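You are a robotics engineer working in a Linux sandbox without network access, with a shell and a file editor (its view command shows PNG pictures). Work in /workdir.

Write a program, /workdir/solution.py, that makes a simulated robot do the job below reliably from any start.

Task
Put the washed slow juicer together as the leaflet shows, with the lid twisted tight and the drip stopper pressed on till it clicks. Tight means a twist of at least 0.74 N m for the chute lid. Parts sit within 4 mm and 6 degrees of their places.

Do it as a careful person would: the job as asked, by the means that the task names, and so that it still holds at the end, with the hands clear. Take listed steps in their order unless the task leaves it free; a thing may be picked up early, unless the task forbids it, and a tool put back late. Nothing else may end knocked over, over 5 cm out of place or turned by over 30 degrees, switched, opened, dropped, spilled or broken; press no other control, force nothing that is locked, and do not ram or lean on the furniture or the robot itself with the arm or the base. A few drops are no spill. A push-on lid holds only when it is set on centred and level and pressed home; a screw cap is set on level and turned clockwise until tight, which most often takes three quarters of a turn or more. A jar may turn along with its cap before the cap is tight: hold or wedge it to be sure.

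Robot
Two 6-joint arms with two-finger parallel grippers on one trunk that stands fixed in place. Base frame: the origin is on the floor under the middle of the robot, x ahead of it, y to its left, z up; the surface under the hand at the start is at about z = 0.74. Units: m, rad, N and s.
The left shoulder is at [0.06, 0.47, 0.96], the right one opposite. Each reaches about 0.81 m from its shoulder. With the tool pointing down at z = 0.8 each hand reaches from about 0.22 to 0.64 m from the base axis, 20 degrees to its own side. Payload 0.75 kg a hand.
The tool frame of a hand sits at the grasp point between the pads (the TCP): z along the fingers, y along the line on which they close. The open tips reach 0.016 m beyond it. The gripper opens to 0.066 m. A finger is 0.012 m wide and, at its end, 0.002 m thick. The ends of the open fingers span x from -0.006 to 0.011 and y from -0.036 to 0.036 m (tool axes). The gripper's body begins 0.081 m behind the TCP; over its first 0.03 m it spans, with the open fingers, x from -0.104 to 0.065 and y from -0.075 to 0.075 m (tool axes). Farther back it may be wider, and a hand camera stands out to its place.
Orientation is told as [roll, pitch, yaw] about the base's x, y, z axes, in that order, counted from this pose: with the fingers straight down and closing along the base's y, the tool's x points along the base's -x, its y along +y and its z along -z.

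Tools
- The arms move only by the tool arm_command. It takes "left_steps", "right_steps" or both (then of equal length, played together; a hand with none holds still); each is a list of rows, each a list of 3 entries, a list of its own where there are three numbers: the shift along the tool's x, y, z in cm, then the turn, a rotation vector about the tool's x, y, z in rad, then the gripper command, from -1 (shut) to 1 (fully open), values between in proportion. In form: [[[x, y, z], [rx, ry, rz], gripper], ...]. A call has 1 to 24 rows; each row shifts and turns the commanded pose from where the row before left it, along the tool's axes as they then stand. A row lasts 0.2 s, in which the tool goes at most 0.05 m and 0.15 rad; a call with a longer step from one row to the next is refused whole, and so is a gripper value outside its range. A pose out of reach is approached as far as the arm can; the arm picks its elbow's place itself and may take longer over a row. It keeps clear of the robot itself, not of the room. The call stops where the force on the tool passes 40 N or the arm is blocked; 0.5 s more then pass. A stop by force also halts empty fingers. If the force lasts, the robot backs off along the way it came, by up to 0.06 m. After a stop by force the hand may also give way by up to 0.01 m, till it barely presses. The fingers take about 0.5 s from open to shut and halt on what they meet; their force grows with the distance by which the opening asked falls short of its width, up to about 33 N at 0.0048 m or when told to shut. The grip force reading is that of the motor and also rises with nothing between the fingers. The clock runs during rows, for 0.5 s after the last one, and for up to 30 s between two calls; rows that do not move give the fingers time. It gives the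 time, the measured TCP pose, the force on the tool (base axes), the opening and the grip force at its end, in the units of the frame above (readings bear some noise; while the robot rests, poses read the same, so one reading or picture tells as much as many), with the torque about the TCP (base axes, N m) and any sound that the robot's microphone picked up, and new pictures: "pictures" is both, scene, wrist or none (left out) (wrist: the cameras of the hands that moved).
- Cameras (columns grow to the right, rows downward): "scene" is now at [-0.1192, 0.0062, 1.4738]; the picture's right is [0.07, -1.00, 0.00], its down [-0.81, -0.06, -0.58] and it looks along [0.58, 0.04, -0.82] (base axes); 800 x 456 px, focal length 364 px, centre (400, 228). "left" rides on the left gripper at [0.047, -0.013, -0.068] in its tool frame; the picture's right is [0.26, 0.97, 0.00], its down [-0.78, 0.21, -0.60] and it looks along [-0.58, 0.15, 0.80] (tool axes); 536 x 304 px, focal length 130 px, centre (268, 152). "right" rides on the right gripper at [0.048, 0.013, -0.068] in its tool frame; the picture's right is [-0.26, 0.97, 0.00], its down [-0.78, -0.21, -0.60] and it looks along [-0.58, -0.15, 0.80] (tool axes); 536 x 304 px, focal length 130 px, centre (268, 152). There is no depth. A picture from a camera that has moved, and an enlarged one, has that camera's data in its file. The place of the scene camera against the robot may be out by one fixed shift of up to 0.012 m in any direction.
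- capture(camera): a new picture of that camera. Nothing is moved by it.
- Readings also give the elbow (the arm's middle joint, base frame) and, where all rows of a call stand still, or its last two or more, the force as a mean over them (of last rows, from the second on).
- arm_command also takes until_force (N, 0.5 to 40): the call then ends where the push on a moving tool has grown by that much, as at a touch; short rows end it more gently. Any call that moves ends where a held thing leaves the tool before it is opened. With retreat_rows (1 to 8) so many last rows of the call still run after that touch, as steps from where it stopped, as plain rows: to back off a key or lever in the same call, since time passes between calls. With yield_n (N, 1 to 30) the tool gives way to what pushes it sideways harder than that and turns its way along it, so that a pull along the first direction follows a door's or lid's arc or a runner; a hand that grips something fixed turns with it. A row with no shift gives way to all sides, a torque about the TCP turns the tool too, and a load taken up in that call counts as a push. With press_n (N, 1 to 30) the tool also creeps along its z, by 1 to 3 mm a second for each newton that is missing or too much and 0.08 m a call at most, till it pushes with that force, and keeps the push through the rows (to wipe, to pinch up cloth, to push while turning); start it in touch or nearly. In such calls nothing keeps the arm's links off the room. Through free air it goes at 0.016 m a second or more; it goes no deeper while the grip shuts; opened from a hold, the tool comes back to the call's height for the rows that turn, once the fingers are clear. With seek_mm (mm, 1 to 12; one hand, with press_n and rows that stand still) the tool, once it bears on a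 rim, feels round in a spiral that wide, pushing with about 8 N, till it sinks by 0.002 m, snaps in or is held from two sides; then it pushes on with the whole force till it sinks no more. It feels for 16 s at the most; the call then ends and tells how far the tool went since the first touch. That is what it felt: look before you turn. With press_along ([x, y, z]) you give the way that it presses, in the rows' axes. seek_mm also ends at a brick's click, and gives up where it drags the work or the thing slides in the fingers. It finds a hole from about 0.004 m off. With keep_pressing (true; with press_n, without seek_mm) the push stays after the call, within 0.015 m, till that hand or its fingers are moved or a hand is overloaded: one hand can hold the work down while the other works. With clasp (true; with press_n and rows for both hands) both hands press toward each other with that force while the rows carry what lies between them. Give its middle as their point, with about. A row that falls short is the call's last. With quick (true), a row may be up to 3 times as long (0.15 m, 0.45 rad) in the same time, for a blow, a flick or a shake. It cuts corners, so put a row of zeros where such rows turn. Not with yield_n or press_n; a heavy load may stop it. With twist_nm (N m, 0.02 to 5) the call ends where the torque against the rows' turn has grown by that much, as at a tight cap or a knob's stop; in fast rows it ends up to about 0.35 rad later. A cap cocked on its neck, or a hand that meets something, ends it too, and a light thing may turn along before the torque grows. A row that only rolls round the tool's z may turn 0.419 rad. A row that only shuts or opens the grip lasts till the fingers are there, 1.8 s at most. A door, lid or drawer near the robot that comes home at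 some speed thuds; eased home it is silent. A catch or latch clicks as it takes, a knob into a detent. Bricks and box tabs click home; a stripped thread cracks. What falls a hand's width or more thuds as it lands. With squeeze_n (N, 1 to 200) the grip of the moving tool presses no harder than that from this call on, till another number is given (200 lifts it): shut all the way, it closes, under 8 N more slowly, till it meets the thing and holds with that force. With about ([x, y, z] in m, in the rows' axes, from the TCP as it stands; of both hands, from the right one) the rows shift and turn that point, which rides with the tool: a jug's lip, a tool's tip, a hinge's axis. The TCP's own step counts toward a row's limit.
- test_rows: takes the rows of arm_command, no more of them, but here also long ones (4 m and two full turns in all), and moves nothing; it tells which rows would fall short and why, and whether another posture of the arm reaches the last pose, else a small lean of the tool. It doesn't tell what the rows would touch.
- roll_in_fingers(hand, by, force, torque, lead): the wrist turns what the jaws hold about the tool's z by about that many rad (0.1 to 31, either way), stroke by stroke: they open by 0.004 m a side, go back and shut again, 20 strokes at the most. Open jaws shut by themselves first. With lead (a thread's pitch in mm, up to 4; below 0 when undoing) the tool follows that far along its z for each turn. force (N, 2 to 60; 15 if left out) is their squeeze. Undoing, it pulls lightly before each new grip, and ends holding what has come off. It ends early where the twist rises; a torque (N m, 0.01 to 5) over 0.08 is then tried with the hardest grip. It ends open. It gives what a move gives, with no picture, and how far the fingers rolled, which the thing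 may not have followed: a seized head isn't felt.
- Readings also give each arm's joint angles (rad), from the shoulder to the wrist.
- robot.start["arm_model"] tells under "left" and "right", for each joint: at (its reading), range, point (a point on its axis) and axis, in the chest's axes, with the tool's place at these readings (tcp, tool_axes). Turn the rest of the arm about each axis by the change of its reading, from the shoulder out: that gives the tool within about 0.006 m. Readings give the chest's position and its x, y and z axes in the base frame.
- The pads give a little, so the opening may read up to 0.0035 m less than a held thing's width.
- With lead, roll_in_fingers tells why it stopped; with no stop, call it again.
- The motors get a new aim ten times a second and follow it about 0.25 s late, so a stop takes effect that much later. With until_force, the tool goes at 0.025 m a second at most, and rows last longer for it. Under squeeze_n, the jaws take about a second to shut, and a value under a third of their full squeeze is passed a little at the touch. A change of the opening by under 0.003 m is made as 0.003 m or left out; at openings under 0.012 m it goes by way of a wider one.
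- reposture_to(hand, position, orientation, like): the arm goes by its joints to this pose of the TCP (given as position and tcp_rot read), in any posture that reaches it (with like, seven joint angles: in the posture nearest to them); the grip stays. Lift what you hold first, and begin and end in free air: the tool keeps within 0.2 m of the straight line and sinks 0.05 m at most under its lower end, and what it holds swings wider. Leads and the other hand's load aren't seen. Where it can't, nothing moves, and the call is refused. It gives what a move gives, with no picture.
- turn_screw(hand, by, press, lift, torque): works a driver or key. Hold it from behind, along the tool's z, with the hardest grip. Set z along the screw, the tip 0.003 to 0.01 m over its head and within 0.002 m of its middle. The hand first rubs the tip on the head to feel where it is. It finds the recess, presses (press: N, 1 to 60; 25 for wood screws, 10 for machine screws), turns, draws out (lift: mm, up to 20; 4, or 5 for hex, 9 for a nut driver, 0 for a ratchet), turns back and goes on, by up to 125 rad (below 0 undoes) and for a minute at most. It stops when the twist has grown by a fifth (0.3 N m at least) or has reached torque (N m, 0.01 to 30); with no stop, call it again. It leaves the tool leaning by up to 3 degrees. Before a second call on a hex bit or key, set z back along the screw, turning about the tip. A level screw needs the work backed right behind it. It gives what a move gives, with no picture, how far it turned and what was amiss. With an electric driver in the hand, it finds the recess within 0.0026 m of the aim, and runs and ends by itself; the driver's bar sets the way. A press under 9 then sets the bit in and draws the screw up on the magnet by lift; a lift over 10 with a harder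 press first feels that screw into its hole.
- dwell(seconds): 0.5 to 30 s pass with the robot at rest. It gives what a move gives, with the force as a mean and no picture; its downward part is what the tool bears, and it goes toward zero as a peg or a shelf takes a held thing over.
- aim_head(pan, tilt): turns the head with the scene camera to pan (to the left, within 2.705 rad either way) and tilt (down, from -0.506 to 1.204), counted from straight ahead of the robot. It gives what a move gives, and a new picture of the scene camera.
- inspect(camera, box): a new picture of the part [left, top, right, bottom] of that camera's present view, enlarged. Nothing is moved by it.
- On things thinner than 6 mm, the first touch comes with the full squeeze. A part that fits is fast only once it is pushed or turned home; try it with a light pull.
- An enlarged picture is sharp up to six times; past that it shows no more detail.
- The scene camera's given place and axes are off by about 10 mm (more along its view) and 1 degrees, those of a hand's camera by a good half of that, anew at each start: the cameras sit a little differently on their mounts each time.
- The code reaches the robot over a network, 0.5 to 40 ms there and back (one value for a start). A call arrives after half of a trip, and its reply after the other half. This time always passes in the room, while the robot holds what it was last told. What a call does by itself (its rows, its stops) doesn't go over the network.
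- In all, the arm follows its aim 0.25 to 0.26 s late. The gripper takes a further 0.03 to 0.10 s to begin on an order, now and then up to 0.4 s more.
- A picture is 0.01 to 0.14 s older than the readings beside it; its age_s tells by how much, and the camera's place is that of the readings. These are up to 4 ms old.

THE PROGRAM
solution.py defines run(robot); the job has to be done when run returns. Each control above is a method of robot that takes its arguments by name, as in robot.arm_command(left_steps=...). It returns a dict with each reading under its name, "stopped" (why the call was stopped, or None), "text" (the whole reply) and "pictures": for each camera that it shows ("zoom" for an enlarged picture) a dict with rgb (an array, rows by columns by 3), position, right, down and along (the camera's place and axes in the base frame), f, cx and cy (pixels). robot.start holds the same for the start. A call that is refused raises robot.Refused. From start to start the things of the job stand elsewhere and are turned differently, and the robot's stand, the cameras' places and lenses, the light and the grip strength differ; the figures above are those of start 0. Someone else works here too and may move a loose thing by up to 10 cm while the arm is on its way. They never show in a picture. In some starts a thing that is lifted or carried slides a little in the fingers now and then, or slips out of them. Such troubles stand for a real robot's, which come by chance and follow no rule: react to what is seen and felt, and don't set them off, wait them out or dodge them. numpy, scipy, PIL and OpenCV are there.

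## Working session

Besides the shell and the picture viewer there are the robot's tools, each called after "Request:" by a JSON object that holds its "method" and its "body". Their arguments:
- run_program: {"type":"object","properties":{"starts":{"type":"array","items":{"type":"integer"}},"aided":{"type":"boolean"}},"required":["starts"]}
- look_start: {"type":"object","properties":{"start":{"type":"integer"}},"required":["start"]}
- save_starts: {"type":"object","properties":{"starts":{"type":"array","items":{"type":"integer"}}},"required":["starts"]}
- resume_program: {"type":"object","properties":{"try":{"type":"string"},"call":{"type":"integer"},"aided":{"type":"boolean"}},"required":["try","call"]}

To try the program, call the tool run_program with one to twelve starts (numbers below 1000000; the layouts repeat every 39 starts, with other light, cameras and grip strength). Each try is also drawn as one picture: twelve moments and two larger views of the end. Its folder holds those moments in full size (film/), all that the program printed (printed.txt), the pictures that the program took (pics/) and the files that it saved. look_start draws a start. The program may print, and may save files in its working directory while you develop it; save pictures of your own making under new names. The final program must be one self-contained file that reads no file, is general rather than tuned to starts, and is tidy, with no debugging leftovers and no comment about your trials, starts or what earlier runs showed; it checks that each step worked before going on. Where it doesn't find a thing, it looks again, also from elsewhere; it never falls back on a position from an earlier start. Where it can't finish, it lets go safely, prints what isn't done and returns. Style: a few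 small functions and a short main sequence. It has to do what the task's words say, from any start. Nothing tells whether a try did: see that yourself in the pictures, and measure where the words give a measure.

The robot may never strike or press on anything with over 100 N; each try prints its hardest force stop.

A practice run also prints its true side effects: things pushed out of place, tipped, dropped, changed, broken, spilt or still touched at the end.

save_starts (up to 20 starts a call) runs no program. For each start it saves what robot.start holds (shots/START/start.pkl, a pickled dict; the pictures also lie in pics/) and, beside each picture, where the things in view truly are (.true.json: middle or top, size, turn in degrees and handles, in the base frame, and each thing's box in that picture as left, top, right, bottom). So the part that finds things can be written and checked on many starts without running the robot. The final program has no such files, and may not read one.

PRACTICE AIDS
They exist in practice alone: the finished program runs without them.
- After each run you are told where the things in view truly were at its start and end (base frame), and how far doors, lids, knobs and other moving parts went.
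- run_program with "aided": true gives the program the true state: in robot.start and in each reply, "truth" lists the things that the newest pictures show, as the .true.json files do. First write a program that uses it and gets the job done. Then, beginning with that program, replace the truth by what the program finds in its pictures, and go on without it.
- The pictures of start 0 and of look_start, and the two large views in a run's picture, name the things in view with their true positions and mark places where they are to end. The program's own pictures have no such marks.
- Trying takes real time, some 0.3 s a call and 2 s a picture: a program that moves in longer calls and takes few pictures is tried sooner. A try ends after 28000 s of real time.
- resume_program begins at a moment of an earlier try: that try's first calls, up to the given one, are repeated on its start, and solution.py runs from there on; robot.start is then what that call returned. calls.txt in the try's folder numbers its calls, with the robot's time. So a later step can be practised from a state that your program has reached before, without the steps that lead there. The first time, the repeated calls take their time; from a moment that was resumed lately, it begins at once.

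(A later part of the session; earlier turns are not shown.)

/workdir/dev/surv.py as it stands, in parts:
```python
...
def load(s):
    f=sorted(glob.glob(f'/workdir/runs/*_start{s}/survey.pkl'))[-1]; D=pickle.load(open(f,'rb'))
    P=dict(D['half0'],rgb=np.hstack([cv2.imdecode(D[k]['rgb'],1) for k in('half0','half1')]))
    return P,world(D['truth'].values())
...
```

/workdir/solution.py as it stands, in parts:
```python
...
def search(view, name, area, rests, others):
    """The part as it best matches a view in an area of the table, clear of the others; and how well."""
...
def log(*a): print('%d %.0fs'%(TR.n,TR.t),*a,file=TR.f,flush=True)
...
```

```bash
cd /workdir/runs; for s in 3 8; do grep -n -A22 "press_n" 017_start$s/raw.txt | grep -E "press_n|left_pos|right_pos|force|heard|press|tcp_rot" | cut -c1-260; echo; done
```

```text
2713:244 arm_command {'left_steps': 10, 'press_n': 2, 'press_along': [0.26732918101541614, -0.011187255618763922, 0.9635403231257876], 'keep_pressing': True} 
2715-left_position: [0.4941, 0.0459, 0.9162]
2716-left_tcp_rot: [-0.03, -0.293, -1.051]
2717-left_contact_force: [5.8, -3.7, 9.5]
2718-left_mean force: [1.01, -0.82, 3.64]
2719-left_still pressing with: 2
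2722-left_grip_force: 22.0
2725-right_position: [0.2667, -0.5622, 1.0968]
2726-right_tcp_rot: [0.061, -0.003, -0.422]
2727-right_contact_force: [-0.8, 0.1, 0.2]
2728-right_mean force: [0.02, 0.0, -0.06]
2731-right_grip_force: 0.0
3236:292 arm_command {'left_steps': 10, 'press_n': 10, 'press_along': [0.18071577611261522, -0.002929095561992747, 0.9835310003569809], 'keep_pressing': True} 
3238-left_position: [0.4242, 0.1026, 0.9188]
3239-left_tcp_rot: [-0.043, -0.187, -0.838]
3240-left_contact_force: [-1.5, 2.0, 12.3]
3241-left_mean force: [-0.24, 0.79, 10.21]
3242-left_still pressing with: 10
3245-left_grip_force: 22.2
3248-right_position: [0.2667, -0.5622, 1.0968]
3249-right_tcp_rot: [0.061, -0.003, -0.422]
3250-right_contact_force: [-0.5, 0.3, -0.8]
3251-right_mean force: [-0.08, 0.19, -0.05]
3254-right_grip_force: 0.1
3261:293 arm_command {'left_steps': 10, 'press_n': 20, 'press_along': [0.18071577611261522, -0.002929095561992747, 0.9835310003569809], 'keep_pressing': True} 
3263-left_position: [0.4238, 0.1031, 0.9176]
3264-left_tcp_rot: [-0.044, -0.195, -0.838]
3265-left_contact_force: [-6.4, 7.0, 21.3]
3266-left_mean force: [-3.75, 4.91, 20.15]
3267-left_still pressing with: 20
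3270-left_grip_force: 21.8
3273-right_position: [0.2667, -0.5622, 1.0968]
3274-right_tcp_rot: [0.061, -0.003, -0.422]
3275-right_contact_force: [-0.1, -1.0, 0.3]
3276-right_mean force: [-0.13, 0.09, -0.03]
3279-right_grip_force: 0.1

4417:367 arm_command {'left_steps': 10, 'press_n': 10, 'press_along': [0.18253296849199627, -0.00412512214389709, 0.9831910794859755], 'keep_pressing': True} 
4419-left_position: [0.4455, 0.0806, 0.9181]
4420-left_tcp_rot: [0.016, -0.204, -0.825]
4421-left_contact_force: [0.6, -0.6, 12.7]
4422-left_mean force: [1.35, -1.53, 9.16]
4423-left_still pressing with: 10
4426-left_grip_force: 25.5
4429-right_position: [0.2692, -0.5574, 1.0944]
4430-right_tcp_rot: [0.037, 0.026, -0.344]
4431-right_contact_force: [0.5, 0.7, -0.1]
4432-right_mean force: [0.08, 0.09, 0.01]
4435-right_grip_force: 0.1
4442:368 arm_command {'left_steps': 10, 'press_n': 20, 'press_along': [0.18253296849199627, -0.00412512214389709, 0.9831910794859755], 'keep_pressing': True} 
4444-left_position: [0.4453, 0.0804, 0.9167]
4445-left_tcp_rot: [0.016, -0.216, -0.826]
4446-left_contact_force: [-4.2, 4.4, 22.2]
4447-left_mean force: [-2.17, 2.51, 20.34]
4448-left_still pressing with: 20
4451-left_grip_force: 25.7
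4454-right_position: [0.2692, -0.5574, 1.0944]
4455-right_tcp_rot: [0.037, 0.026, -0.344]
4456-right_contact_force: [-0.3, 0.8, -0.1]
4457-right_mean force: [-0.14, 0.01, -0.06]
4460-right_grip_force: 0.0
```

```bash
cd /workdir/runs; for s in 16 3 7 8; do echo == $s; awk '/STATE seal/{f=1} /STATE stopper/{f=0} f' 017_start$s/log.txt | grep -E "PLAN|line_up|  seal [0-9]|take_stock|TROUBLE|grasp|plan_touch" | head -22 | cut -c1-190; done
```

```text
== 16
361 397s - take_stock seal misfit [ 209.5 -125.5    0. ] | true 398 -48 z0..10 t0 y179 | base base 565.9 38.1 z-0.0 t0.0 y-84 true 571 19 z0..182 t0 y-85 1.4s
361 397s PLAN seal left lean 38 flip 0 pinch 0 cost 17.0 drop 44 3.1s
364 408s       seal 393.5 -31.5 z0.0 t0.0 y0 | true 398 -48 z0..10 t0 y179
370 414s - grasp w25.6 g3.6 0.0s
373 415s       seal 396.3 -29.3 z34.2 t0.9 y0 | true 398 -44 z34..45 t1 y179
376 420s       seal 568.9 57.9 z203.2 t1.7 y-13 | true 573 40 z204..215 t2 y166
376 420s - line_up seal (88, 25, 6) misfit [26.6 77.7  1.7] 1.1s
379 423s       seal 585.6 44.5 z186.4 t0.5 y-13 | true 590 26 z187..198 t1 y166
379 423s - line_up seal (56, 6, 4) misfit [ 5.1 60.9  0.5] 1.3s
382 425s       seal 589.5 40.2 z172.8 t0.3 y-13 | true 594 22 z174..185 t1 y166
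388 429s       seal 588.9 40.2 z167.8 t0.1 y-13 | true 593 22 z169..179 t1 y166
388 429s - line_up seal (np.float64(43.76667544880794), 0, 0.8) misfit [ 0.2 42.3  0.1] 2.1s
393 434s       seal 588.3 39.4 z122.5 t0.2 y-13 | true 592 22 z140..170 t46 y161
395 434s       seal 585.6 41.5 z150.6 t12.2 y-13 | true 592 22 z140..170 t46 y161
395 434s       seal 585.9 41.3 z149.4 t2.2 y-13 | true 592 22 z140..170 t46 y161
399 441s       seal 589.5 41.1 z127.5 t0.3 y-84 | true 592 22 z140..170 t46 y161
400 441s       seal 587.1 41.4 z148.7 t8.0 y-13 | true 592 22 z140..170 t46 y161
401 441s       seal 588.5 41.5 z147.5 t6.7 y-49 | true 592 22 z140..170 t46 y161
443 529s TROUBLE in look_around Trouble the seal is not to be found
446 529s       seal 590.2 42.7 z129.6 t0.6 y-84 | true 592 22 z140..170 t46 y161
447 529s       seal 587.0 41.4 z148.8 t9.5 y-13 | true 592 22 z140..170 t46 y161
448 529s - take_stock seal misfit [ 2.  23.3  9.5] | true 592 22 z140..170 t46 y161 | base base 565.9 38.1 z-0.0 t0.0 y-84 true 571 19 z0..182 t0 y-85 1.7s
== 3
186 212s - take_stock seal misfit [ 358.1 -125.5    0. ] | true 293 335 z0..10 t0 y17 | base base 469.5 41.8 z-0.0 t0.0 y-94 true 467 38 z0..182 t0 y-94 1.8s
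186 212s PLAN seal left lean 14 flip 0 pinch 0 cost 10.2 drop 23 11.5s
189 230s       seal 294.4 338.8 z-0.0 t0.0 y-0 | true 293 335 z0..10 t0 y17
193 235s TROUBLE in grasp Stopped the left arm was stopped: stopped in row 2 (left hand): the held thing left the tool; the commanded pose is now the measured one
200 241s - take_stock seal misfit [ 358.1 -125.5    0. ] | true 294 336 z0..10 t0 y19 | base base 469.5 41.8 z0.0 t0.0 y-94 true 467 38 z0..182 t0 y-94 1.8s
200 241s PLAN seal left lean 14 flip 0 pinch 0 cost 10.2 drop 23 10.1s
203 256s       seal 294.6 339.1 z-0.1 t0.0 y0 | true 294 336 z0..10 t0 y19
207 261s - grasp w27.4 g0.8 0.0s
210 263s       seal 295.7 338.2 z40.8 t1.4 y1 | true 294 334 z42..52 t1 y21
213 268s       seal 471.0 59.5 z202.6 t1.9 y-94 | true 469 56 z202..215 t3 y-74
213 268s - line_up seal (88, 25, 6) misfit [28.8 77.1  1.9] 1.1s
216 271s       seal 490.4 44.2 z184.2 t0.3 y-94 | true 488 41 z185..196 t1 y-73
216 271s - line_up seal (56, 6, 4) misfit [ 4.3 58.7  0.3] 1.1s
219 273s       seal 492.9 40.7 z162.8 t0.2 y-94 | true 491 37 z163..174 t1 y-73
219 273s - line_up seal (36, 0, 0.8) misfit [ 0.6 37.3  0.2] 1.0s
227 279s       seal 492.0 40.2 z151.9 t4.5 y-94 | true 491 37 z150..164 t4 y-71
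232 284s       seal 491.8 40.7 z128.0 t4.4 y-94 | true 492 36 z143..164 t19 y-71
234 284s       seal 493.3 39.6 z148.3 t19.3 y-93 | true 492 36 z143..164 t19 y-71
238 290s - take_stock seal misfit [ 1.1 22.8 19.3] | true 492 36 z143..164 t19 y-71 | base base 469.5 41.8 z0.0 t0.0 y-94 true 467 38 z0..182 t0 y-94 1.5s
238 290s - plan_touch left lean 16 cost 2.6 0.6s
241 297s       seal 493.2 39.6 z148.3 t19.4 y-93 | true 492 36 z143..164 t19 y-71
249 309s       seal 492.5 39.9 z126.0 t0.4 y-94 | true 491 36 z126..136 t0 y-68
== 7
240 266s - take_stock seal misfit [ 252.3 -125.5    0. ] | true 333 215 z0..10 t0 y74 | base base 460.3 -18.5 z0.0 t0.0 y-106 true 459 18 z0..182 t0 y-105 1.2s
240 266s PLAN seal left lean 16 flip 0 pinch 0 cost 11.1 drop 26 9.5s
243 282s       seal 336.6 181.3 z-0.0 t0.0 y-0 | true 333 215 z0..10 t0 y74
249 288s TROUBLE in grasp Stopped the left arm was stopped: stopped in row 1 (left hand): the held thing left the tool; the commanded pose is now the measured one
256 295s - take_stock seal misfit [ 252.5 -125.5    0. ] | true 332 215 z0..10 t0 y75 | base base 460.3 -18.5 z0.0 t0.0 y-106 true 459 18 z0..182 t0 y-105 1.4s
256 295s PLAN seal left lean 16 flip 0 pinch 0 cost 11.1 drop 26 8.6s
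259 309s       seal 336.2 181.6 z-0.0 t0.0 y-0 | true 332 215 z0..10 t0 y75
262 313s - grasp w25.9 g3.9 0.0s
265 315s       seal 339.6 182.0 z40.1 t2.0 y0 | true 334 215 z42..52 t0 y78
268 319s       seal 461.3 -8.9 z214.4 t0.3 y-58 | true 459 28 z215..227 t2 y20
268 319s - line_up seal (88, 25, 6) misfit [26.5 88.9  0.3] 0.9s
271 321s       seal 475.4 -23.9 z179.2 t0.3 y-59 | true 474 13 z180..191 t2 y18
271 321s - line_up seal (56, 6, 4) misfit [ 7.  53.7  0.3] 0.8s
274 324s       seal 477.1 -23.7 z157.0 t0.7 y-59 | true 476 13 z157..169 t3 y19
281 328s       seal 481.8 -25.2 z160.0 t0.4 y-58 | true 480 12 z160..172 t2 y20
287 332s       seal 482.4 -25.0 z165.2 t0.2 y-58 | true 481 12 z165..177 t3 y20
293 336s       seal 482.0 -25.2 z163.1 t0.6 y-58 | true 481 11 z163..175 t3 y20
293 336s - line_up seal (36, 0, 0.8) misfit [ 0.5 37.6  0.6] 3.6s
298 340s       seal 481.9 -24.7 z151.5 t6.4 y-59 | true 481 12 z149..165 t8 y22
303 344s       seal 482.8 -24.1 z126.1 t3.8 y-59 | true 483 12 z126..136 t0 y22
307 350s - take_stock seal misfit [1.  0.6 3.8] | true 483 12 z126..136 t0 y22 | base base 460.3 -18.5 z0.0 t0.0 y-106 true 459 18 z0..182 t0 y-105 1.7s
== 8
212 236s - take_stock seal misfit [ 352.8 -125.5    0. ] | true 296 297 z0..10 t0 y-135 | base base 488.9 17.0 z0.0 t0.0 y-90 true 494 23 z0..182 t0 y-90 1.4s
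212 236s PLAN seal left lean 22 flip 0 pinch 0 cost 12.7 drop 31 7.2s
215 251s       seal 291.5 292.4 z-0.1 t0.0 y-0 | true 296 297 z0..10 t0 y-135
218 253s       seal 291.6 292.4 z-0.1 t0.0 y0 | true 296 297 z0..10 t0 y-135
223 258s - grasp w25.5 g3.3 0.0s
226 259s       seal 294.4 289.9 z41.3 t1.0 y0 | true 298 296 z0..10 t0 y-129
226 259s       seal 294.3 289.4 z41.2 t2.9 y0 | true 298 296 z0..10 t0 y-129
226 259s TROUBLE in pick_up Trouble the seal is not seen in the fingers
228 259s       seal 294.4 289.4 z41.3 t2.4 y0 | true 298 296 z0..10 t0 y-129
235 270s       seal 292.9 291.6 z-0.0 t0.0 y0 | true 298 296 z0..10 t0 y-129
236 270s - take_stock seal misfit [ 351.3 -125.5    0. ] | true 298 296 z0..10 t0 y-129 | base base 488.9 17.0 z0.0 t0.0 y-90 true 494 23 z0..182 t0 y-90 1.6s
236 270s PLAN seal left lean 22 flip 0 pinch 0 cost 12.7 drop 31 6.9s
239 283s       seal 292.9 291.6 z-0.1 t0.0 y-0 | true 298 296 z0..10 t0 y-129
242 285s       seal 293.0 291.5 z-0.0 t0.0 y0 | true 298 296 z0..10 t0 y-129
245 289s - grasp w27.0 g1.7 0.0s
248 290s       seal 295.9 290.1 z39.3 t1.2 y1 | true 300 295 z40..50 t0 y-130
251 295s       seal 500.3 33.8 z207.4 t0.7 y67 | true 505 40 z207..217 t2 y-64
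254 297s       seal 495.0 34.4 z208.0 t0.4 y66 | true 498 40 z209..220 t2 y-65
254 297s - line_up seal (88, 25, 6) misfit [24.4 82.5  0.4] 2.2s
257 300s       seal 506.1 21.0 z183.2 t0.3 y66 | true 511 27 z183..194 t1 y-65
257 300s - line_up seal (56, 6, 4) misfit [ 7.2 57.7  0.3] 1.0s
260 302s       seal 511.6 17.8 z159.7 t0.2 y66 | true 516 24 z160..171 t1 y-65
```

```bash
cd /workdir/runs/017_start16; awk '$1>=385 && $1<=393' log.txt | cut -c1-220; python3 -c "
import cv2,numpy as np
a=[cv2.imread('fit%d.jpg'%n) for n in (388,393)]
W=max(i.shape[1] for i in a)
cv2.imwrite('/workdir/view/a.png',np.vstack([cv2.copyMakeBorder(i,0,0,0,W-i.shape[1],0) for i in a]))"
```

```text
386 429s   trim l x4 miss [0.1 0.2 1.3] 0.1deg F [-1.7  2.2 -0.5] Mz -0.08 w25.6
388 429s   fit seal:0.86 base:0.43 drum:0.51 siev:0.00 | hand [ 0.1  0.1  0.  -0.   0.  -0. ] seal [ 0.2 -0.  -0.1 -0.   0.  -0. ] 0.6s
388 429s       seal 588.9 40.2 z167.8 t0.1 y-13 | true 593 22 z169..179 t1 y166
388 429s - line_up seal (np.float64(43.76667544880794), 0, 0.8) misfit [ 0.2 42.3  0.1] 2.1s
391 434s   glide l x1 miss [-0.4  0.   1.7] 0.2deg F [ 13.6 -10.1   0.1] Mz -0.06 w32.6
393 434s   fit seal:0.12 base:0.55 drum:0.62 | hand [-0.6  0.2  0.2  0.  -0.  -0.1] seal [-0.4 -0.9 -1.5 -0.1 -0.  -0. ] 0.6s
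393 434s       seal 588.3 39.4 z122.5 t0.2 y-13 | true 592 22 z140..170 t46 y161
```

View /workdir/view/a.png

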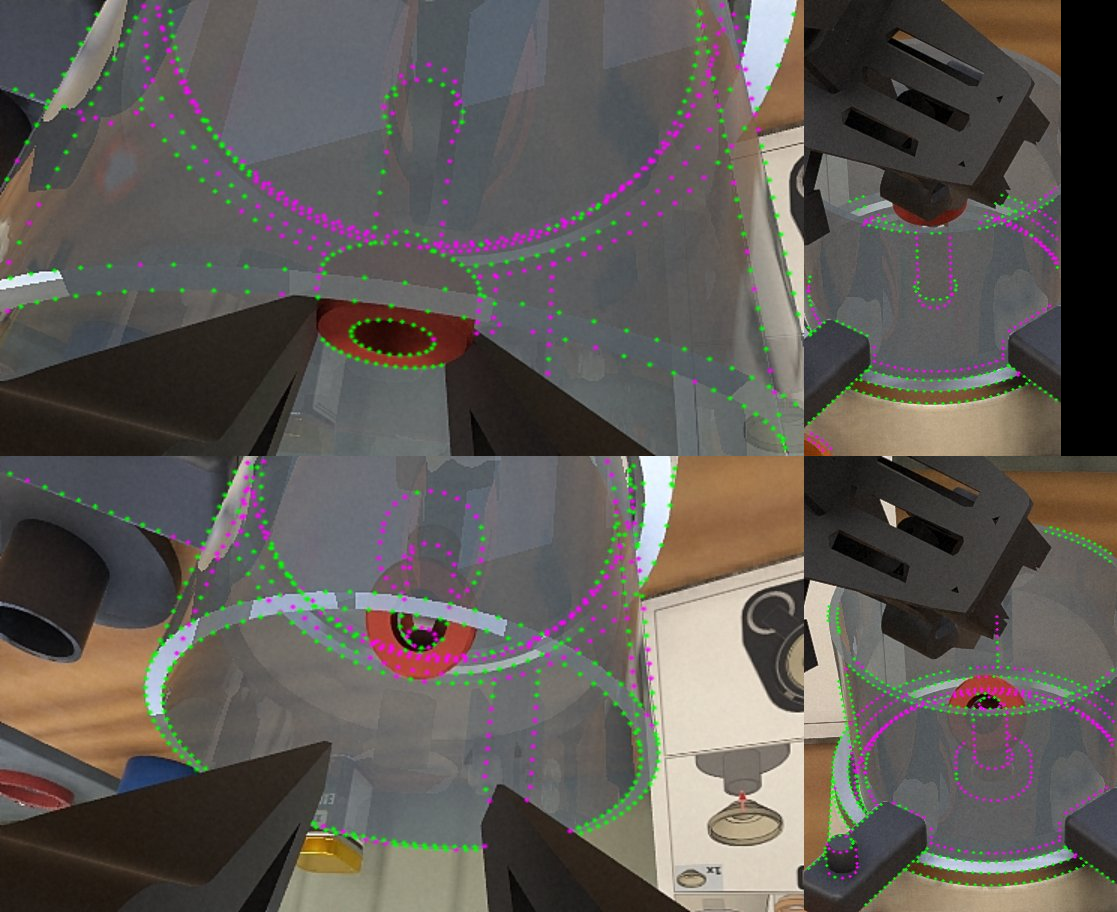

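```bash
cd /workdir/runs; for s in 3 8; do echo == $s; awk '/STATE lid/{f=1} /STATE hopper/{f=0} f' 017_start$s/log.txt | grep -E "   lid [0-9]|   drum [0-9]|turn_lid" | tail -14 | cut -c1-130; done; echo; awk '/STATE seal/{f=1} /STATE stopper/{f=0} f' 017_start1/log.txt | grep -E "PLAN|  seal [0-9]|TROUBLE|grasp|!|glide|trim" | head -24 | cut -c1-170; grep -n "squeeze" -r /workdir/dev/*.py | head
```

```text
== 3
436 531s       lid 492.3 40.8 z198.3 t0.9 y-34 | true 491 37 z198..275 t1 y-124
443 536s       lid 493.4 41.1 z205.1 t0.4 y-34 | true 492 37 z205..281 t0 y-124
451 543s       lid 493.0 41.4 z189.7 t0.1 y-34 | true 491 38 z190..265 t0 y-123
456 548s       lid 492.3 41.0 z190.1 t0.1 y-34 | true 491 37 z190..265 t0 y-123
460 555s       drum 481.7 39.9 z120.9 t0.3 y-94 | true 481 36 z120..200 t0 y-94
463 562s       lid 492.6 41.0 z189.8 t0.0 y-34 | true 491 37 z190..265 t0 y-123
473 578s - turn_lid False 0.1s
476 581s       lid 492.6 41.1 z188.6 t0.0 y-34 | true 491 37 z189..264 t0 y-170
482 596s - turn_lid False 0.1s
485 599s       lid 492.5 41.1 z187.6 t0.0 y-34 | true 491 37 z188..263 t0 y146
491 610s - turn_lid True 0.1s
494 611s       lid 493.2 41.3 z187.5 t0.1 y-34 | true 491 38 z188..263 t0 y147
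500 621s - turn_lid True 0.1s
507 628s       drum 481.9 40.5 z121.0 t0.5 y-94 | true 482 37 z120..200 t0 y-95
== 8
526 580s       lid 509.2 19.4 z218.5 t1.3 y42 | true 514 25 z217..295 t1 y-168
529 583s       lid 513.2 16.6 z201.3 t0.4 y41 | true 518 23 z201..278 t0 y-168
535 588s       lid 513.1 17.5 z205.2 t0.4 y41 | true 518 24 z205..281 t0 y-168
544 595s       lid 512.4 17.0 z190.8 t0.1 y41 | true 518 23 z191..267 t0 y-168
549 600s       lid 512.5 16.9 z189.7 t0.1 y41 | true 518 23 z190..265 t0 y-168
553 605s       drum 501.7 14.9 z120.8 t0.1 y-91 | true 508 21 z120..200 t0 y-90
556 614s       lid 512.5 16.9 z189.7 t0.1 y41 | true 518 23 z190..265 t0 y-168
559 616s       lid 512.4 16.9 z189.8 t0.0 y41 | true 518 23 z190..265 t0 y-168
568 631s - turn_lid False 0.1s
571 634s       lid 512.8 16.7 z188.7 t0.0 y41 | true 518 23 z189..264 t0 y145
579 648s - turn_lid True 0.1s
582 651s       lid 513.0 17.8 z187.9 t0.0 y41 | true 519 24 z188..263 t0 y101
588 661s - turn_lid True 0.1s
595 669s       drum 502.0 15.7 z120.9 t0.2 y-92 | true 508 22 z120..200 t0 y-91

231 254s PLAN seal left lean 28 flip 0 pinch 0 cost 15.5 drop 36 4.2s
234 265s       seal 274.7 255.5 z-0.1 t0.0 y-0 | true 292 245 z0..10 t0 y-19
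235 268s   glide l x1 miss [-1.4  0.  -0.4] 0.4deg F [ 0.9 -1.4  3. ] Mz 0.01 w49.9
237 269s   trim l x2 miss [ 0.4 -0.6 -0.7] 0.6deg F [-1.2  2.3 -0.4] Mz 0.0 w49.9
238 270s - grasp w27.6 g2.4 0.0s
239 272s   glide l x1 miss [ 0.3  0.6 -0.1] 0.3deg F [-0.2 -0.3 -5.5] Mz 0.01 w27.6
241 272s       seal 273.9 256.9 z38.9 t1.2 y0 | true 292 245 z41..51 t1 y-19
245 279s       seal 480.9 4.4 z206.0 t0.5 y-139 | true 492 -9 z207..218 t2 y-158
246 282s   glide l x1 miss [-0.7  1.3 -5.8] 0.7deg F [ 1.6 -0.4  1.9] Mz -0.06 w27.6
248 282s       seal 491.2 -11.3 z187.3 t0.6 y-138 | true 503 -25 z188..199 t1 y-158
249 285s    ! arm_command stopped in row 5 (left hand): the held thing left the tool; the commanded pose is now the measured one
249 285s   glide l x1 miss [-0.3  0.9 -5. ] 0.4deg F [ 0.1 -1.5 -0.9] Mz 0.02 w26.9
249 285s TROUBLE in set_down Stopped the left arm was stopped: stopped in row 5 (left hand): the held thing left the tool; the commanded pose is now the measured one
251 285s       seal 495.8 -15.8 z171.3 t4.7 y-138 | true 486 -3 z126..136 t180 y-127
254 290s   glide l x1 miss [-0.1 -0.4  6.3] 0.6deg F [ 13.3 -13.8   1.7] Mz 0.08 w32.9
258 294s       seal 494.6 -15.7 z126.8 t0.3 y-90 | true 486 -3 z126..136 t180 y-127
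259 294s       seal 494.5 -10.1 z158.4 t10.1 y-138 | true 486 -3 z126..136 t180 y-127
260 294s       seal 495.7 -17.7 z152.2 t16.5 y-114 | true 486 -3 z126..136 t180 y-127
266 309s PLAN seal None 4.3s
266 309s PLAN seal None 1.0s
266 309s PLAN seal None 0.1s
266 309s PLAN seal None 0.9s
266 309s PLAN seal None 1.1s
266 309s PLAN seal None 0.9s
```

```bash
cd /workdir/runs; ls; for d in 013_start4 014_start4 015_start0; do echo == $d; ls $d | grep -v fit | tr '\n' ' '; echo; done; grep -h -i -E "Mz|yaw| y-?[0-9]" 014_start4/printed.txt 014_start4/log.txt 2>/dev/null | cut -c1-170 | tail -40
```

```text
002_start1
003_start0
004_start0
005_start0
005_start1
006_start0
006_start13
006_start9
007_start0
008_start2
008_start3
009_start0
009_start1
009_start13
009_start4
009_start9
010_start4
011_start4
012_start13
013_start4
014_start4
015_start0
016_start0
016_start1
016_start2
016_start3
016_start4
016_start5
016_start6
016_start7
016_start8
016_start9
017_start0
017_start1
017_start16
017_start3
017_start7
017_start8
== 013_start4
calls.txt film film.png log.txt pics printed.txt raw.txt solution.py 
== 014_start4
calls.txt film film.png log.txt pics printed.txt raw.txt solution.py 
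== 015_start0
calls.txt film film.png log.txt pics printed.txt raw.txt solution.py stiff.pkl 
142 166s   glide l x1 miss [ 0.6 -0.2  0.1] 0.2deg F [-9.4  8.3 -1.1] Mz -0.11 w0.0
144 166s       stopper 502.3 119.2 z147.5 t0.8 y-88 | true 503 119 z147..165 t0 y-96
145 168s   glide l x1 miss [ 0.   0.6 -0.1] 0.1deg F [ 1.5 -1.5  2.6] Mz -0.06 w0.0
146 171s    F [-0.4  0.3  8.4] M [0.17, 0.22, -0.04] w0.0 g 23.0 p [503.1 120.  920.6] yaw 50.1 lead [ 6.2 10.8  7.9 -2.6 -0.7  4.9]
147 171s    T stopper 503 119 z144..163 t3 y-96 | drum 568 61 z115..210 t4 y-88 | base 554 61 z0..182 t0 y-88
148 174s    F [-1.1 -0.2 13.5] M [0.31, 0.33, 0.0] w0.0 g 22.6 p [502.6 120.6 918.9] yaw 50.1 lead [ 6.2 10.8  7.9 -2.6 -0.7  4.9]
149 174s    T stopper 503 120 z142..162 t4 y-96 | drum 567 61 z113..215 t5 y-89 | base 554 61 z0..182 t0 y-88
150 177s    F [-2.3  2.5 17.9] M [0.37, 0.41, -0.02] w0.0 g 22.7 p [503.1 120.3 918.3] yaw 50.3 lead [ 6.2 10.8  7.9 -2.6 -0.7  4.9]
151 177s    T stopper 503 120 z142..161 t1 y-96 | drum 567 61 z113..216 t6 y-89 | base 554 61 z0..182 t0 y-88
152 180s    F [-7.8  6.6 21.9] M [0.4, 0.43, 0.04] w0.0 g 22.3 p [502.9 121.  917.1] yaw 50.2 lead [ 6.2 10.8  7.9 -2.6 -0.7  4.9]
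153 180s    T stopper 503 120 z141..160 t3 y-96 | drum 567 61 z112..216 t6 y-89 | base 554 61 z0..182 t0 y-88
154 183s    F [-11.2   8.1  27.8] M [0.48, 0.56, 0.04] w0.0 g 22.3 p [503.  121.  916.8] yaw 50.3 lead [ 6.2 10.8  7.9 -2.6 -0.7  4.9]
155 183s    T stopper 502 120 z140..160 t4 y-96 | drum 567 61 z112..216 t6 y-89 | base 554 61 z0..182 t0 y-88
156 186s    F [-12.1   9.6  33.3] M [0.61, 0.75, 0.0] w0.0 g 22.5 p [503.  120.8 916.5] yaw 50.3 lead [ 6.2 10.8  7.9 -2.6 -0.7  4.9]
157 186s    T stopper 502 120 z140..160 t4 y-96 | drum 567 61 z112..217 t6 y-89 | base 554 61 z0..182 t0 y-88
159 188s    F [-5.6  5.2 -2.4] M [-0.11, -0.04, -0.08] w0.0 g 22.4 p [501.4 122.5 933.1] yaw 50.2 lead [ 6.2 10.8  7.9 -2.6 -0.7  4.9]
160 188s    T stopper 503 119 z146..164 t0 y-96 | drum 569 60 z120..200 t0 y-89 | base 554 61 z0..182 t0 y-88
```

```bash
cd /workdir/runs; for d in 012_start13 013_start4; do echo == $d; grep -E "^[0-9]+ [0-9]+s +(F|T|!)" $d/log.txt | tail -44 | sed -e 's/lead.*//' -e 's/| base.*//' | cut -c1-130; done; python3 - <<E
import json,glob
f=sorted(glob.glob('/workdir/shots/0/**/*.true.json',recursive=True))[0]
for t in json.load(open(f)):
    if 'lid' in t['name'] or 'seal' in t['name']: print(t)
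E
```

```text
== 012_start13
233 322s    F [  7.1 -14.6   6.2] M [0.53, 0.38, 0.25] w48.6 g 33.1 p [443.8  -4.7 987.2] yaw 95.9 
234 326s    ! arm_command stopped in row 14 (left hand): the torque grew by the amount asked; the commanded pose is now the measur
234 326s    F [ 7.  -6.7  4.1] M [0.27, -0.06, -0.17] w48.6 g 32.7 p [444.7  -6.  985.9] yaw 11.6 
235 326s    T lid 444 -5 z188..264 t1 y86 | drum 433 -6 z120..201 t0 y-94 
236 327s    F [ 6.7 -6.2  3.9] M [0.31, -0.05, -0.18] w48.6 g 32.6 p [444.6  -6.  985.8] yaw 11.6 
237 328s    F [-7.1  6.1 -0.3] M [-0.19, -0.28, 0.05] w48.6 g 32.8 p [444.   -5.5 985.8] yaw 11.1 
238 328s    F [-7.5  5.8 -0.4] M [-0.13, -0.18, 0.19] w48.6 g 33.1 p [443.8  -4.5 985.9] yaw 9.9 
239 329s    F [-10.    7.8   0.9] M [0.0, -0.27, 0.76] w48.6 g 33.1 p [444.3  -3.8 986.2] yaw 9.5 
240 329s    T lid 444 -3 z188..265 t1 y84 | drum 433 -4 z119..202 t1 y-96 
241 330s    F [-10.2   8.8  -0.3] M [0.04, -0.2, 0.98] w48.6 g 32.7 p [445.   -3.1 986.5] yaw 8.7 
242 330s    F [-10.3   8.7  -0.2] M [0.07, -0.17, 0.93] w48.6 g 33.0 p [445.4  -3.5 986.5] yaw 7.5 
243 331s    F [-9.5  7.2 -0.2] M [-0.01, 0.0, 0.93] w48.6 g 32.9 p [445.3  -3.3 986.5] yaw 6.7 
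244 331s    T lid 444 -2 z187..266 t1 y82 | drum 433 -3 z119..204 t1 y-96 
245 332s    F [-10.9   6.6  -0.8] M [0.06, 0.05, 0.94] w48.6 g 32.6 p [445.1  -2.9 986.5] yaw 5.5 
246 333s    F [-10.7   8.9   0.9] M [0.11, 0.04, 0.92] w48.6 g 32.9 p [445.   -3.2 986.5] yaw 4.2 
247 333s    F [-6.2  3.8 -0.1] M [0.12, 0.08, 0.91] w48.6 g 33.2 p [445.2  -3.8 986.4] yaw 3.0 
248 333s    T lid 444 -2 z187..266 t1 y79 | drum 433 -3 z119..204 t1 y-96 
249 334s    F [-11.9   9.9   0.8] M [0.11, -0.05, 0.94] w48.6 g 33.1 p [444.9  -3.8 986.2] yaw 1.6 
250 335s    F [-11.4   7.6   0.3] M [0.0, 0.0, 1.06] w48.6 g 33.2 p [445.   -3.8 986.4] yaw 0.8 
251 336s    F [-11.8   7.3   0.3] M [0.09, -0.05, 1.04] w48.9 g 33.1 p [445.3  -4.1 986.7] yaw -0.6 
252 336s    T lid 444 -2 z187..266 t1 y78 | drum 433 -3 z119..204 t1 y-96 
253 336s    F [-10.9   7.9   0.2] M [0.07, -0.05, 1.06] w48.9 g 33.2 p [445.2  -4.4 986.8] yaw -2.0 
254 337s    F [-10.    6.7   0.5] M [0.05, 0.14, 0.94] w48.9 g 32.5 p [445.6  -4.8 986.9] yaw -3.0 
257 340s    F [ 10.3 -10.5   3.5] M [0.03, -0.18, -0.12] w48.9 g 32.4 p [444.7  -6.4 985.8] yaw -3.1 
259 341s    T lid 443 -3 z188..263 t0 y78 | drum 433 -4 z120..200 t0 y-96 
== 013_start4
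279 341s    F [  9.2 -11.8   6.3] M [0.2, 0.16, 0.05] w53.9 g 0.6 p [578.5  60.4 964.8] yaw 95.6 
280 342s    F [-7.   7.1 -0.8] M [-0.08, -0.23, -0.21] w48.6 g 28.6 p [578.8  61.3 965. ] yaw 95.7 
283 350s    ! arm_command stopped in row 14 (left hand): the torque grew by the amount asked; the commanded pose is now the measur
283 350s    F [ 7.  -2.6  3.9] M [0.06, 0.19, -0.37] w48.6 g 29.0 p [579.9  61.  963.8] yaw 23.9 
284 350s    T lid 580 61 z188..265 t1 y160 | drum 570 59 z119..202 t1 y-88 
285 353s    F [-8.9  8.5 21.6] M [0.16, 0.73, -0.29] w48.6 g 29.4 p [582.5  54.2 964.8] yaw 24.7 
286 353s    T lid 583 53 z187..270 t3 y161 | drum 571 54 z118..208 t3 y-88 
287 354s    F [-19.7  12.7  22.2] M [0.0, 0.28, 0.47] w48.6 g 29.2 p [583.5  53.4 964.7] yaw 22.7 
288 354s    T lid 583 53 z187..270 t3 y159 | drum 572 54 z118..208 t3 y-89 
289 355s    F [-21.4  12.2  23.8] M [-0.1, 0.46, 0.61] w48.6 g 29.1 p [584.7  52.7 964.6] yaw 20.2 
290 355s    T lid 585 52 z186..271 t3 y157 | drum 574 54 z118..208 t3 y-91 
291 356s    F [-20.9  14.   25.2] M [-0.23, 0.64, 0.72] w48.6 g 29.0 p [585.7  51.9 964.9] yaw 17.2 
292 356s    T lid 585 51 z186..272 t3 y154 | drum 574 53 z117..209 t3 y-91 
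293 357s    F [-21.6  14.3  27. ] M [-0.05, 0.8, 0.51] w48.6 g 29.2 p [585.8  52.6 964.6] yaw 14.7 
294 357s    T lid 585 52 z186..271 t3 y154 | drum 574 54 z118..208 t3 y-91 
295 358s    F [-23.4  15.6  25.3] M [-0.28, 0.78, 0.54] w49.0 g 29.1 p [585.8  51.9 964.3] yaw 11.4 
296 358s    T lid 585 53 z186..270 t3 y154 | drum 574 55 z118..208 t3 y-91 
297 360s    ! arm_command stops so far: 1, the hardest at 40 N | stopped in row 3 (left hand): the force on the tool passed its li
300 362s    ! arm_command stops so far: 1, the hardest at 40 N
301 362s    T lid 581 63 z188..263 t0 y155 | drum 571 62 z120..200 t0 y-90 Traceback (most recent call last):
  File "<stdin>", line 4, in <module>
TypeError: string indices must be integers, not 'str'
```

```bash
cd /workdir/runs; grep -E "^[0-9]+ [0-9]+s +(F|T|!)" 012_start13/log.txt | sed -e 's/lead.*//' -e 's/| base.*//' | cut -c1-130 | grep -B14 -m1 "^233 "; grep -E "   lid [0-9]" 012_start13/log.txt | tail -3;  grep -E "   lid [0-9]|T lid" 013_start4/log.txt | tail -9 | head -4 | cut -c1-150; python3 - <<E
import json,glob
f=sorted(glob.glob('/workdir/shots/0/**/*.true.json',recursive=True))[0]
d=json.load(open(f)); print(d.keys() if isinstance(d,dict) else '')
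for k,v in d.items():
    if isinstance(v,list):
        for t in v:
            if 'lid' in str(t.get('name')) : print(t)
    else: print(k,str(v)[:300])
E
```

```text
233 322s    F [  7.1 -14.6   6.2] M [0.53, 0.38, 0.25] w48.6 g 33.1 p [443.8  -4.7 987.2] yaw 95.9 
230 317s       lid 443.1 -4.3 z189.6 t0.1 y169 | true 443 -5 z190..265 t0 y170
256 337s       lid 444.6 -0.9 z189.1 t1.4 y169 | true 444 -1 z187..267 t2 y78
284 350s    T lid 580 61 z188..265 t1 y160 | drum 570 59 z119..202 t1 y-88 | base 554 61 z0..182 t0 y-89
286 353s    T lid 583 53 z187..270 t3 y161 | drum 571 54 z118..208 t3 y-88 | base 555 59 z-2..188 t2 y-89
288 354s    T lid 583 53 z187..270 t3 y159 | drum 572 54 z118..208 t3 y-89 | base 556 59 z-3..190 t2 y-89
290 355s    T lid 585 52 z186..271 t3 y157 | drum 574 54 z118..208 t3 y-91 | base 557 59 z-3..192 t3 y-90
dict_keys(['time_s', 'things'])
time_s 0.0
{'name': 'chute lid', 'centre': [0.579, -0.225, 0.777], 'size': [0.13, 0.13, 0.075], 'yaw': -93.0, 'tilt': 0, 'foot_top_z': [0.74, 0.815]}
```

```bash
cd /workdir/runs; python3 - <<'E'
import re,numpy as np
for s in (0,1,3,7,8,16):
    held=None;k=0;out=[]
    for l in open(f'017_start{s}/log.txt'):
        if '- grasp' in l: held=True;k=0
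        if '- set_down' in l or 'clear_hands' in l or 'TROUBLE' in l: held=None
        if held and '  fit ' in l:
            m=re.search(r'\] (\w+) \[([^\]]*)\]',l)
            if m:
                v=np.array(m.group(2).replace('-',' -').split(),float);k+=1
                if k>1 and (np.linalg.norm(v[:3])>2.2 or np.linalg.norm(v[3:])>3.5): out.append('%s:%s k%d %.0fmm %.0f°'%(l.split()[0],m.group(1),k,np.linalg.norm(v[:3]),np.linalg.norm(v[3:])))
    print(s,'; '.join(out))
E
awk '/^249 /{f=1} /^250 /{f=0} f' 017_start1/raw.txt | cut -c1-200 | grep -v "^right"; grep -l squeeze */solution.py; grep -n -B2 -A3 squeeze 009_start0/solution.py | head -30
```

```text
0 
1 163:sieve k9 4mm 3°; 168:sieve k10 4mm 3°; 224:drum k9 3mm 0°
3 137:sieve k5 2mm 1°; 227:seal k5 1mm 4°; 234:seal k7 4mm 22°; 368:basket k6 3mm 1°; 415:auger k7 3mm 1°
7 187:sieve k8 5mm 1°; 215:drum k4 3mm 4°; 298:seal k8 1mm 7°
8 226:seal k2 4mm 3°; 358:stopper k7 3mm 1°
16 298:sieve k8 3mm 1°; 354:drum k9 3mm 1°; 395:seal k7 17mm 12°; 395:seal k8 19mm 2°
249 arm_command {'left_steps': 5} 
 time: 285.0
left_position: [0.5004, -0.0375, 0.9345]
left_tcp_rot: [0.005, -0.53, -0.907]
left_contact_force: [0.1, -1.5, -0.9]
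left_moment: [-0.06, -0.06, 0.02]
left_grip_width: 0.0269
left_grip_force: 0.0
left_joint angles: [0.85, 0.892, 0.0, 0.665, 0.026, 1.056, -0.065]
left_elbow: [0.239, 0.267, 1.1019]
left joints allow a turn about the tool's z of: [2.967, -3.142]
chest position: [-0.0, 0.0001, 0.9601]
chest axes: [[1.0, 0.0, 0.0], [0.0, 1.0, 0.0], [0.0, 0.0, 1.0]]
head pan, tilt: [0.0, 0.899]
stopped in row 5 (left hand): the held thing left the tool; the commanded pose is now the measured one
007_start0/solution.py
008_start2/solution.py
008_start3/solution.py
009_start0/solution.py
009_start1/solution.py
009_start13/solution.py
009_start4/solution.py
009_start9/solution.py
010_start4/solution.py
011_start4/solution.py
012_start13/solution.py
013_start4/solution.py
014_start4/solution.py
015_start0/solution.py
016_start0/solution.py
016_start1/solution.py
016_start2/solution.py
016_start3/solution.py
016_start4/solution.py
016_start5/solution.py
016_start6/solution.py
016_start7/solution.py
016_start8/solution.py
016_start9/solution.py
1014-
1015-def grasp(arm, part, grip):
1016:    arm.set_opening(0, squeeze_n=SQUEEZE.get(part.name, 200))
1017-    if not max(grip.width - 6, 0.8) * MM < arm.width < (grip.width + 6) * MM:
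1018-        raise Trouble(f"the fingers missed the {part.name}")
1019-
```

```bash
cd /workdir/runs; awk '$1>=260' 017_start1/log.txt | grep -v PLAN | head -12 | cut -c1-200; grep "cage" 017_start1/log.txt | head -3 | cut -c1-200; ls 017_start1/pics | tail -5; grep -h "\- find" 017_start*/log.txt | grep True | cut -c1-150 | head -20
```

```text
260 294s   fit seal:0.41 | seal [  2.4   1.1   6.  -14.   -8.5  -0.1] 0.1s
260 294s       seal 495.7 -17.7 z152.2 t16.5 y-114 | true 486 -3 z126..136 t180 y-127
260 294s - find seal False False | true 486 -3 z126..136 t180 y-127 0.3s
260 294s - find seal False False | true 486 -3 z126..136 t180 y-127 2.8s
260 294s - find seal False False | true 486 -3 z126..136 t180 y-127 0.5s
263 302s   fit stop:0.60 cage:0.72 base:0.75 pot:0.55 bask:0.81 beak:0.10 f:0.45 f:0.98 | hand [-0.5  0.6 -0.9 -0.3  0.1 -0. ] 0.3s
264 302s - find seal False False | true 486 -3 z126..136 t180 y-127 0.4s
264 302s - find seal True seal 451.8 414.2 z14.8 t90.1 y-60 | true 486 -3 z126..136 t180 y-127 3.2s
265 309s - look_around  4.6s
266 309s   fit base:0.68 drum:0.78 | base [-0.  0. -0. -0.  0.  0.] drum [ 0.   0.1 -0.1 -0.   0.   0. ] 0.3s
266 309s       base 471.1 -14.8 z0.0 t0.0 y-90 | true 482 -29 z0..182 t0 y-91
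266 309s       drum 484.3 -17.1 z121.6 t0.2 y-90 | true 498 -31 z120..200 t0 y-91
5 8s found ['stopper', 'hopper', 'pusher', 'seal', 'lid', 'cage', 'base', 'auger', 'sieve', 'pot', 'basket', 'beaker', 'drum']
18 8s cage 473.9 450.7 z-0.0 t0.0 y0 | true 495 437 z0..66 t0 y143
22 36s   fit cage:0.87 base:0.83 bask:1.00 drum:0.74 f:0.98 | hand [23.1  6.7 -3.4  0.5  3.1  1.3] 0.3s
318_zoom.png
319_zoom.json
319_zoom.png
320_zoom.json
320_zoom.png
120 145s - find sieve True sieve 245.4 -287.4 z0.0 t0.0 y0 | true 249 -281 z0..26 t0 y91 0.5s
264 302s - find seal True seal 451.8 414.2 z14.8 t90.1 y-60 | true 486 -3 z126..136 t180 y-127 3.2s
88 122s - find beaker True beaker 434.4 -287.3 z-0.0 t0.0 y-0 | true 436 -304 z0..85 t0 y87 1.3s
109 146s - find beaker True beaker 466.1 -210.7 z29.4 t86.8 y69 | true 471 -231 z-8..66 t90 y156 6.2s
256 314s - find stopper True stopper 226.8 323.2 z-0.0 t0.0 y-0 | true 226 318 z0..18 t0 y-163 0.1s
41 60s - find pot True pot 406.7 -204.6 z-0.0 t0.0 y0 | true 413 -199 z0..85 t0 y175 0.5s
235 270s - find seal True seal 292.9 291.6 z-0.0 t0.0 y0 | true 298 296 z0..10 t0 y-129 0.3s
```

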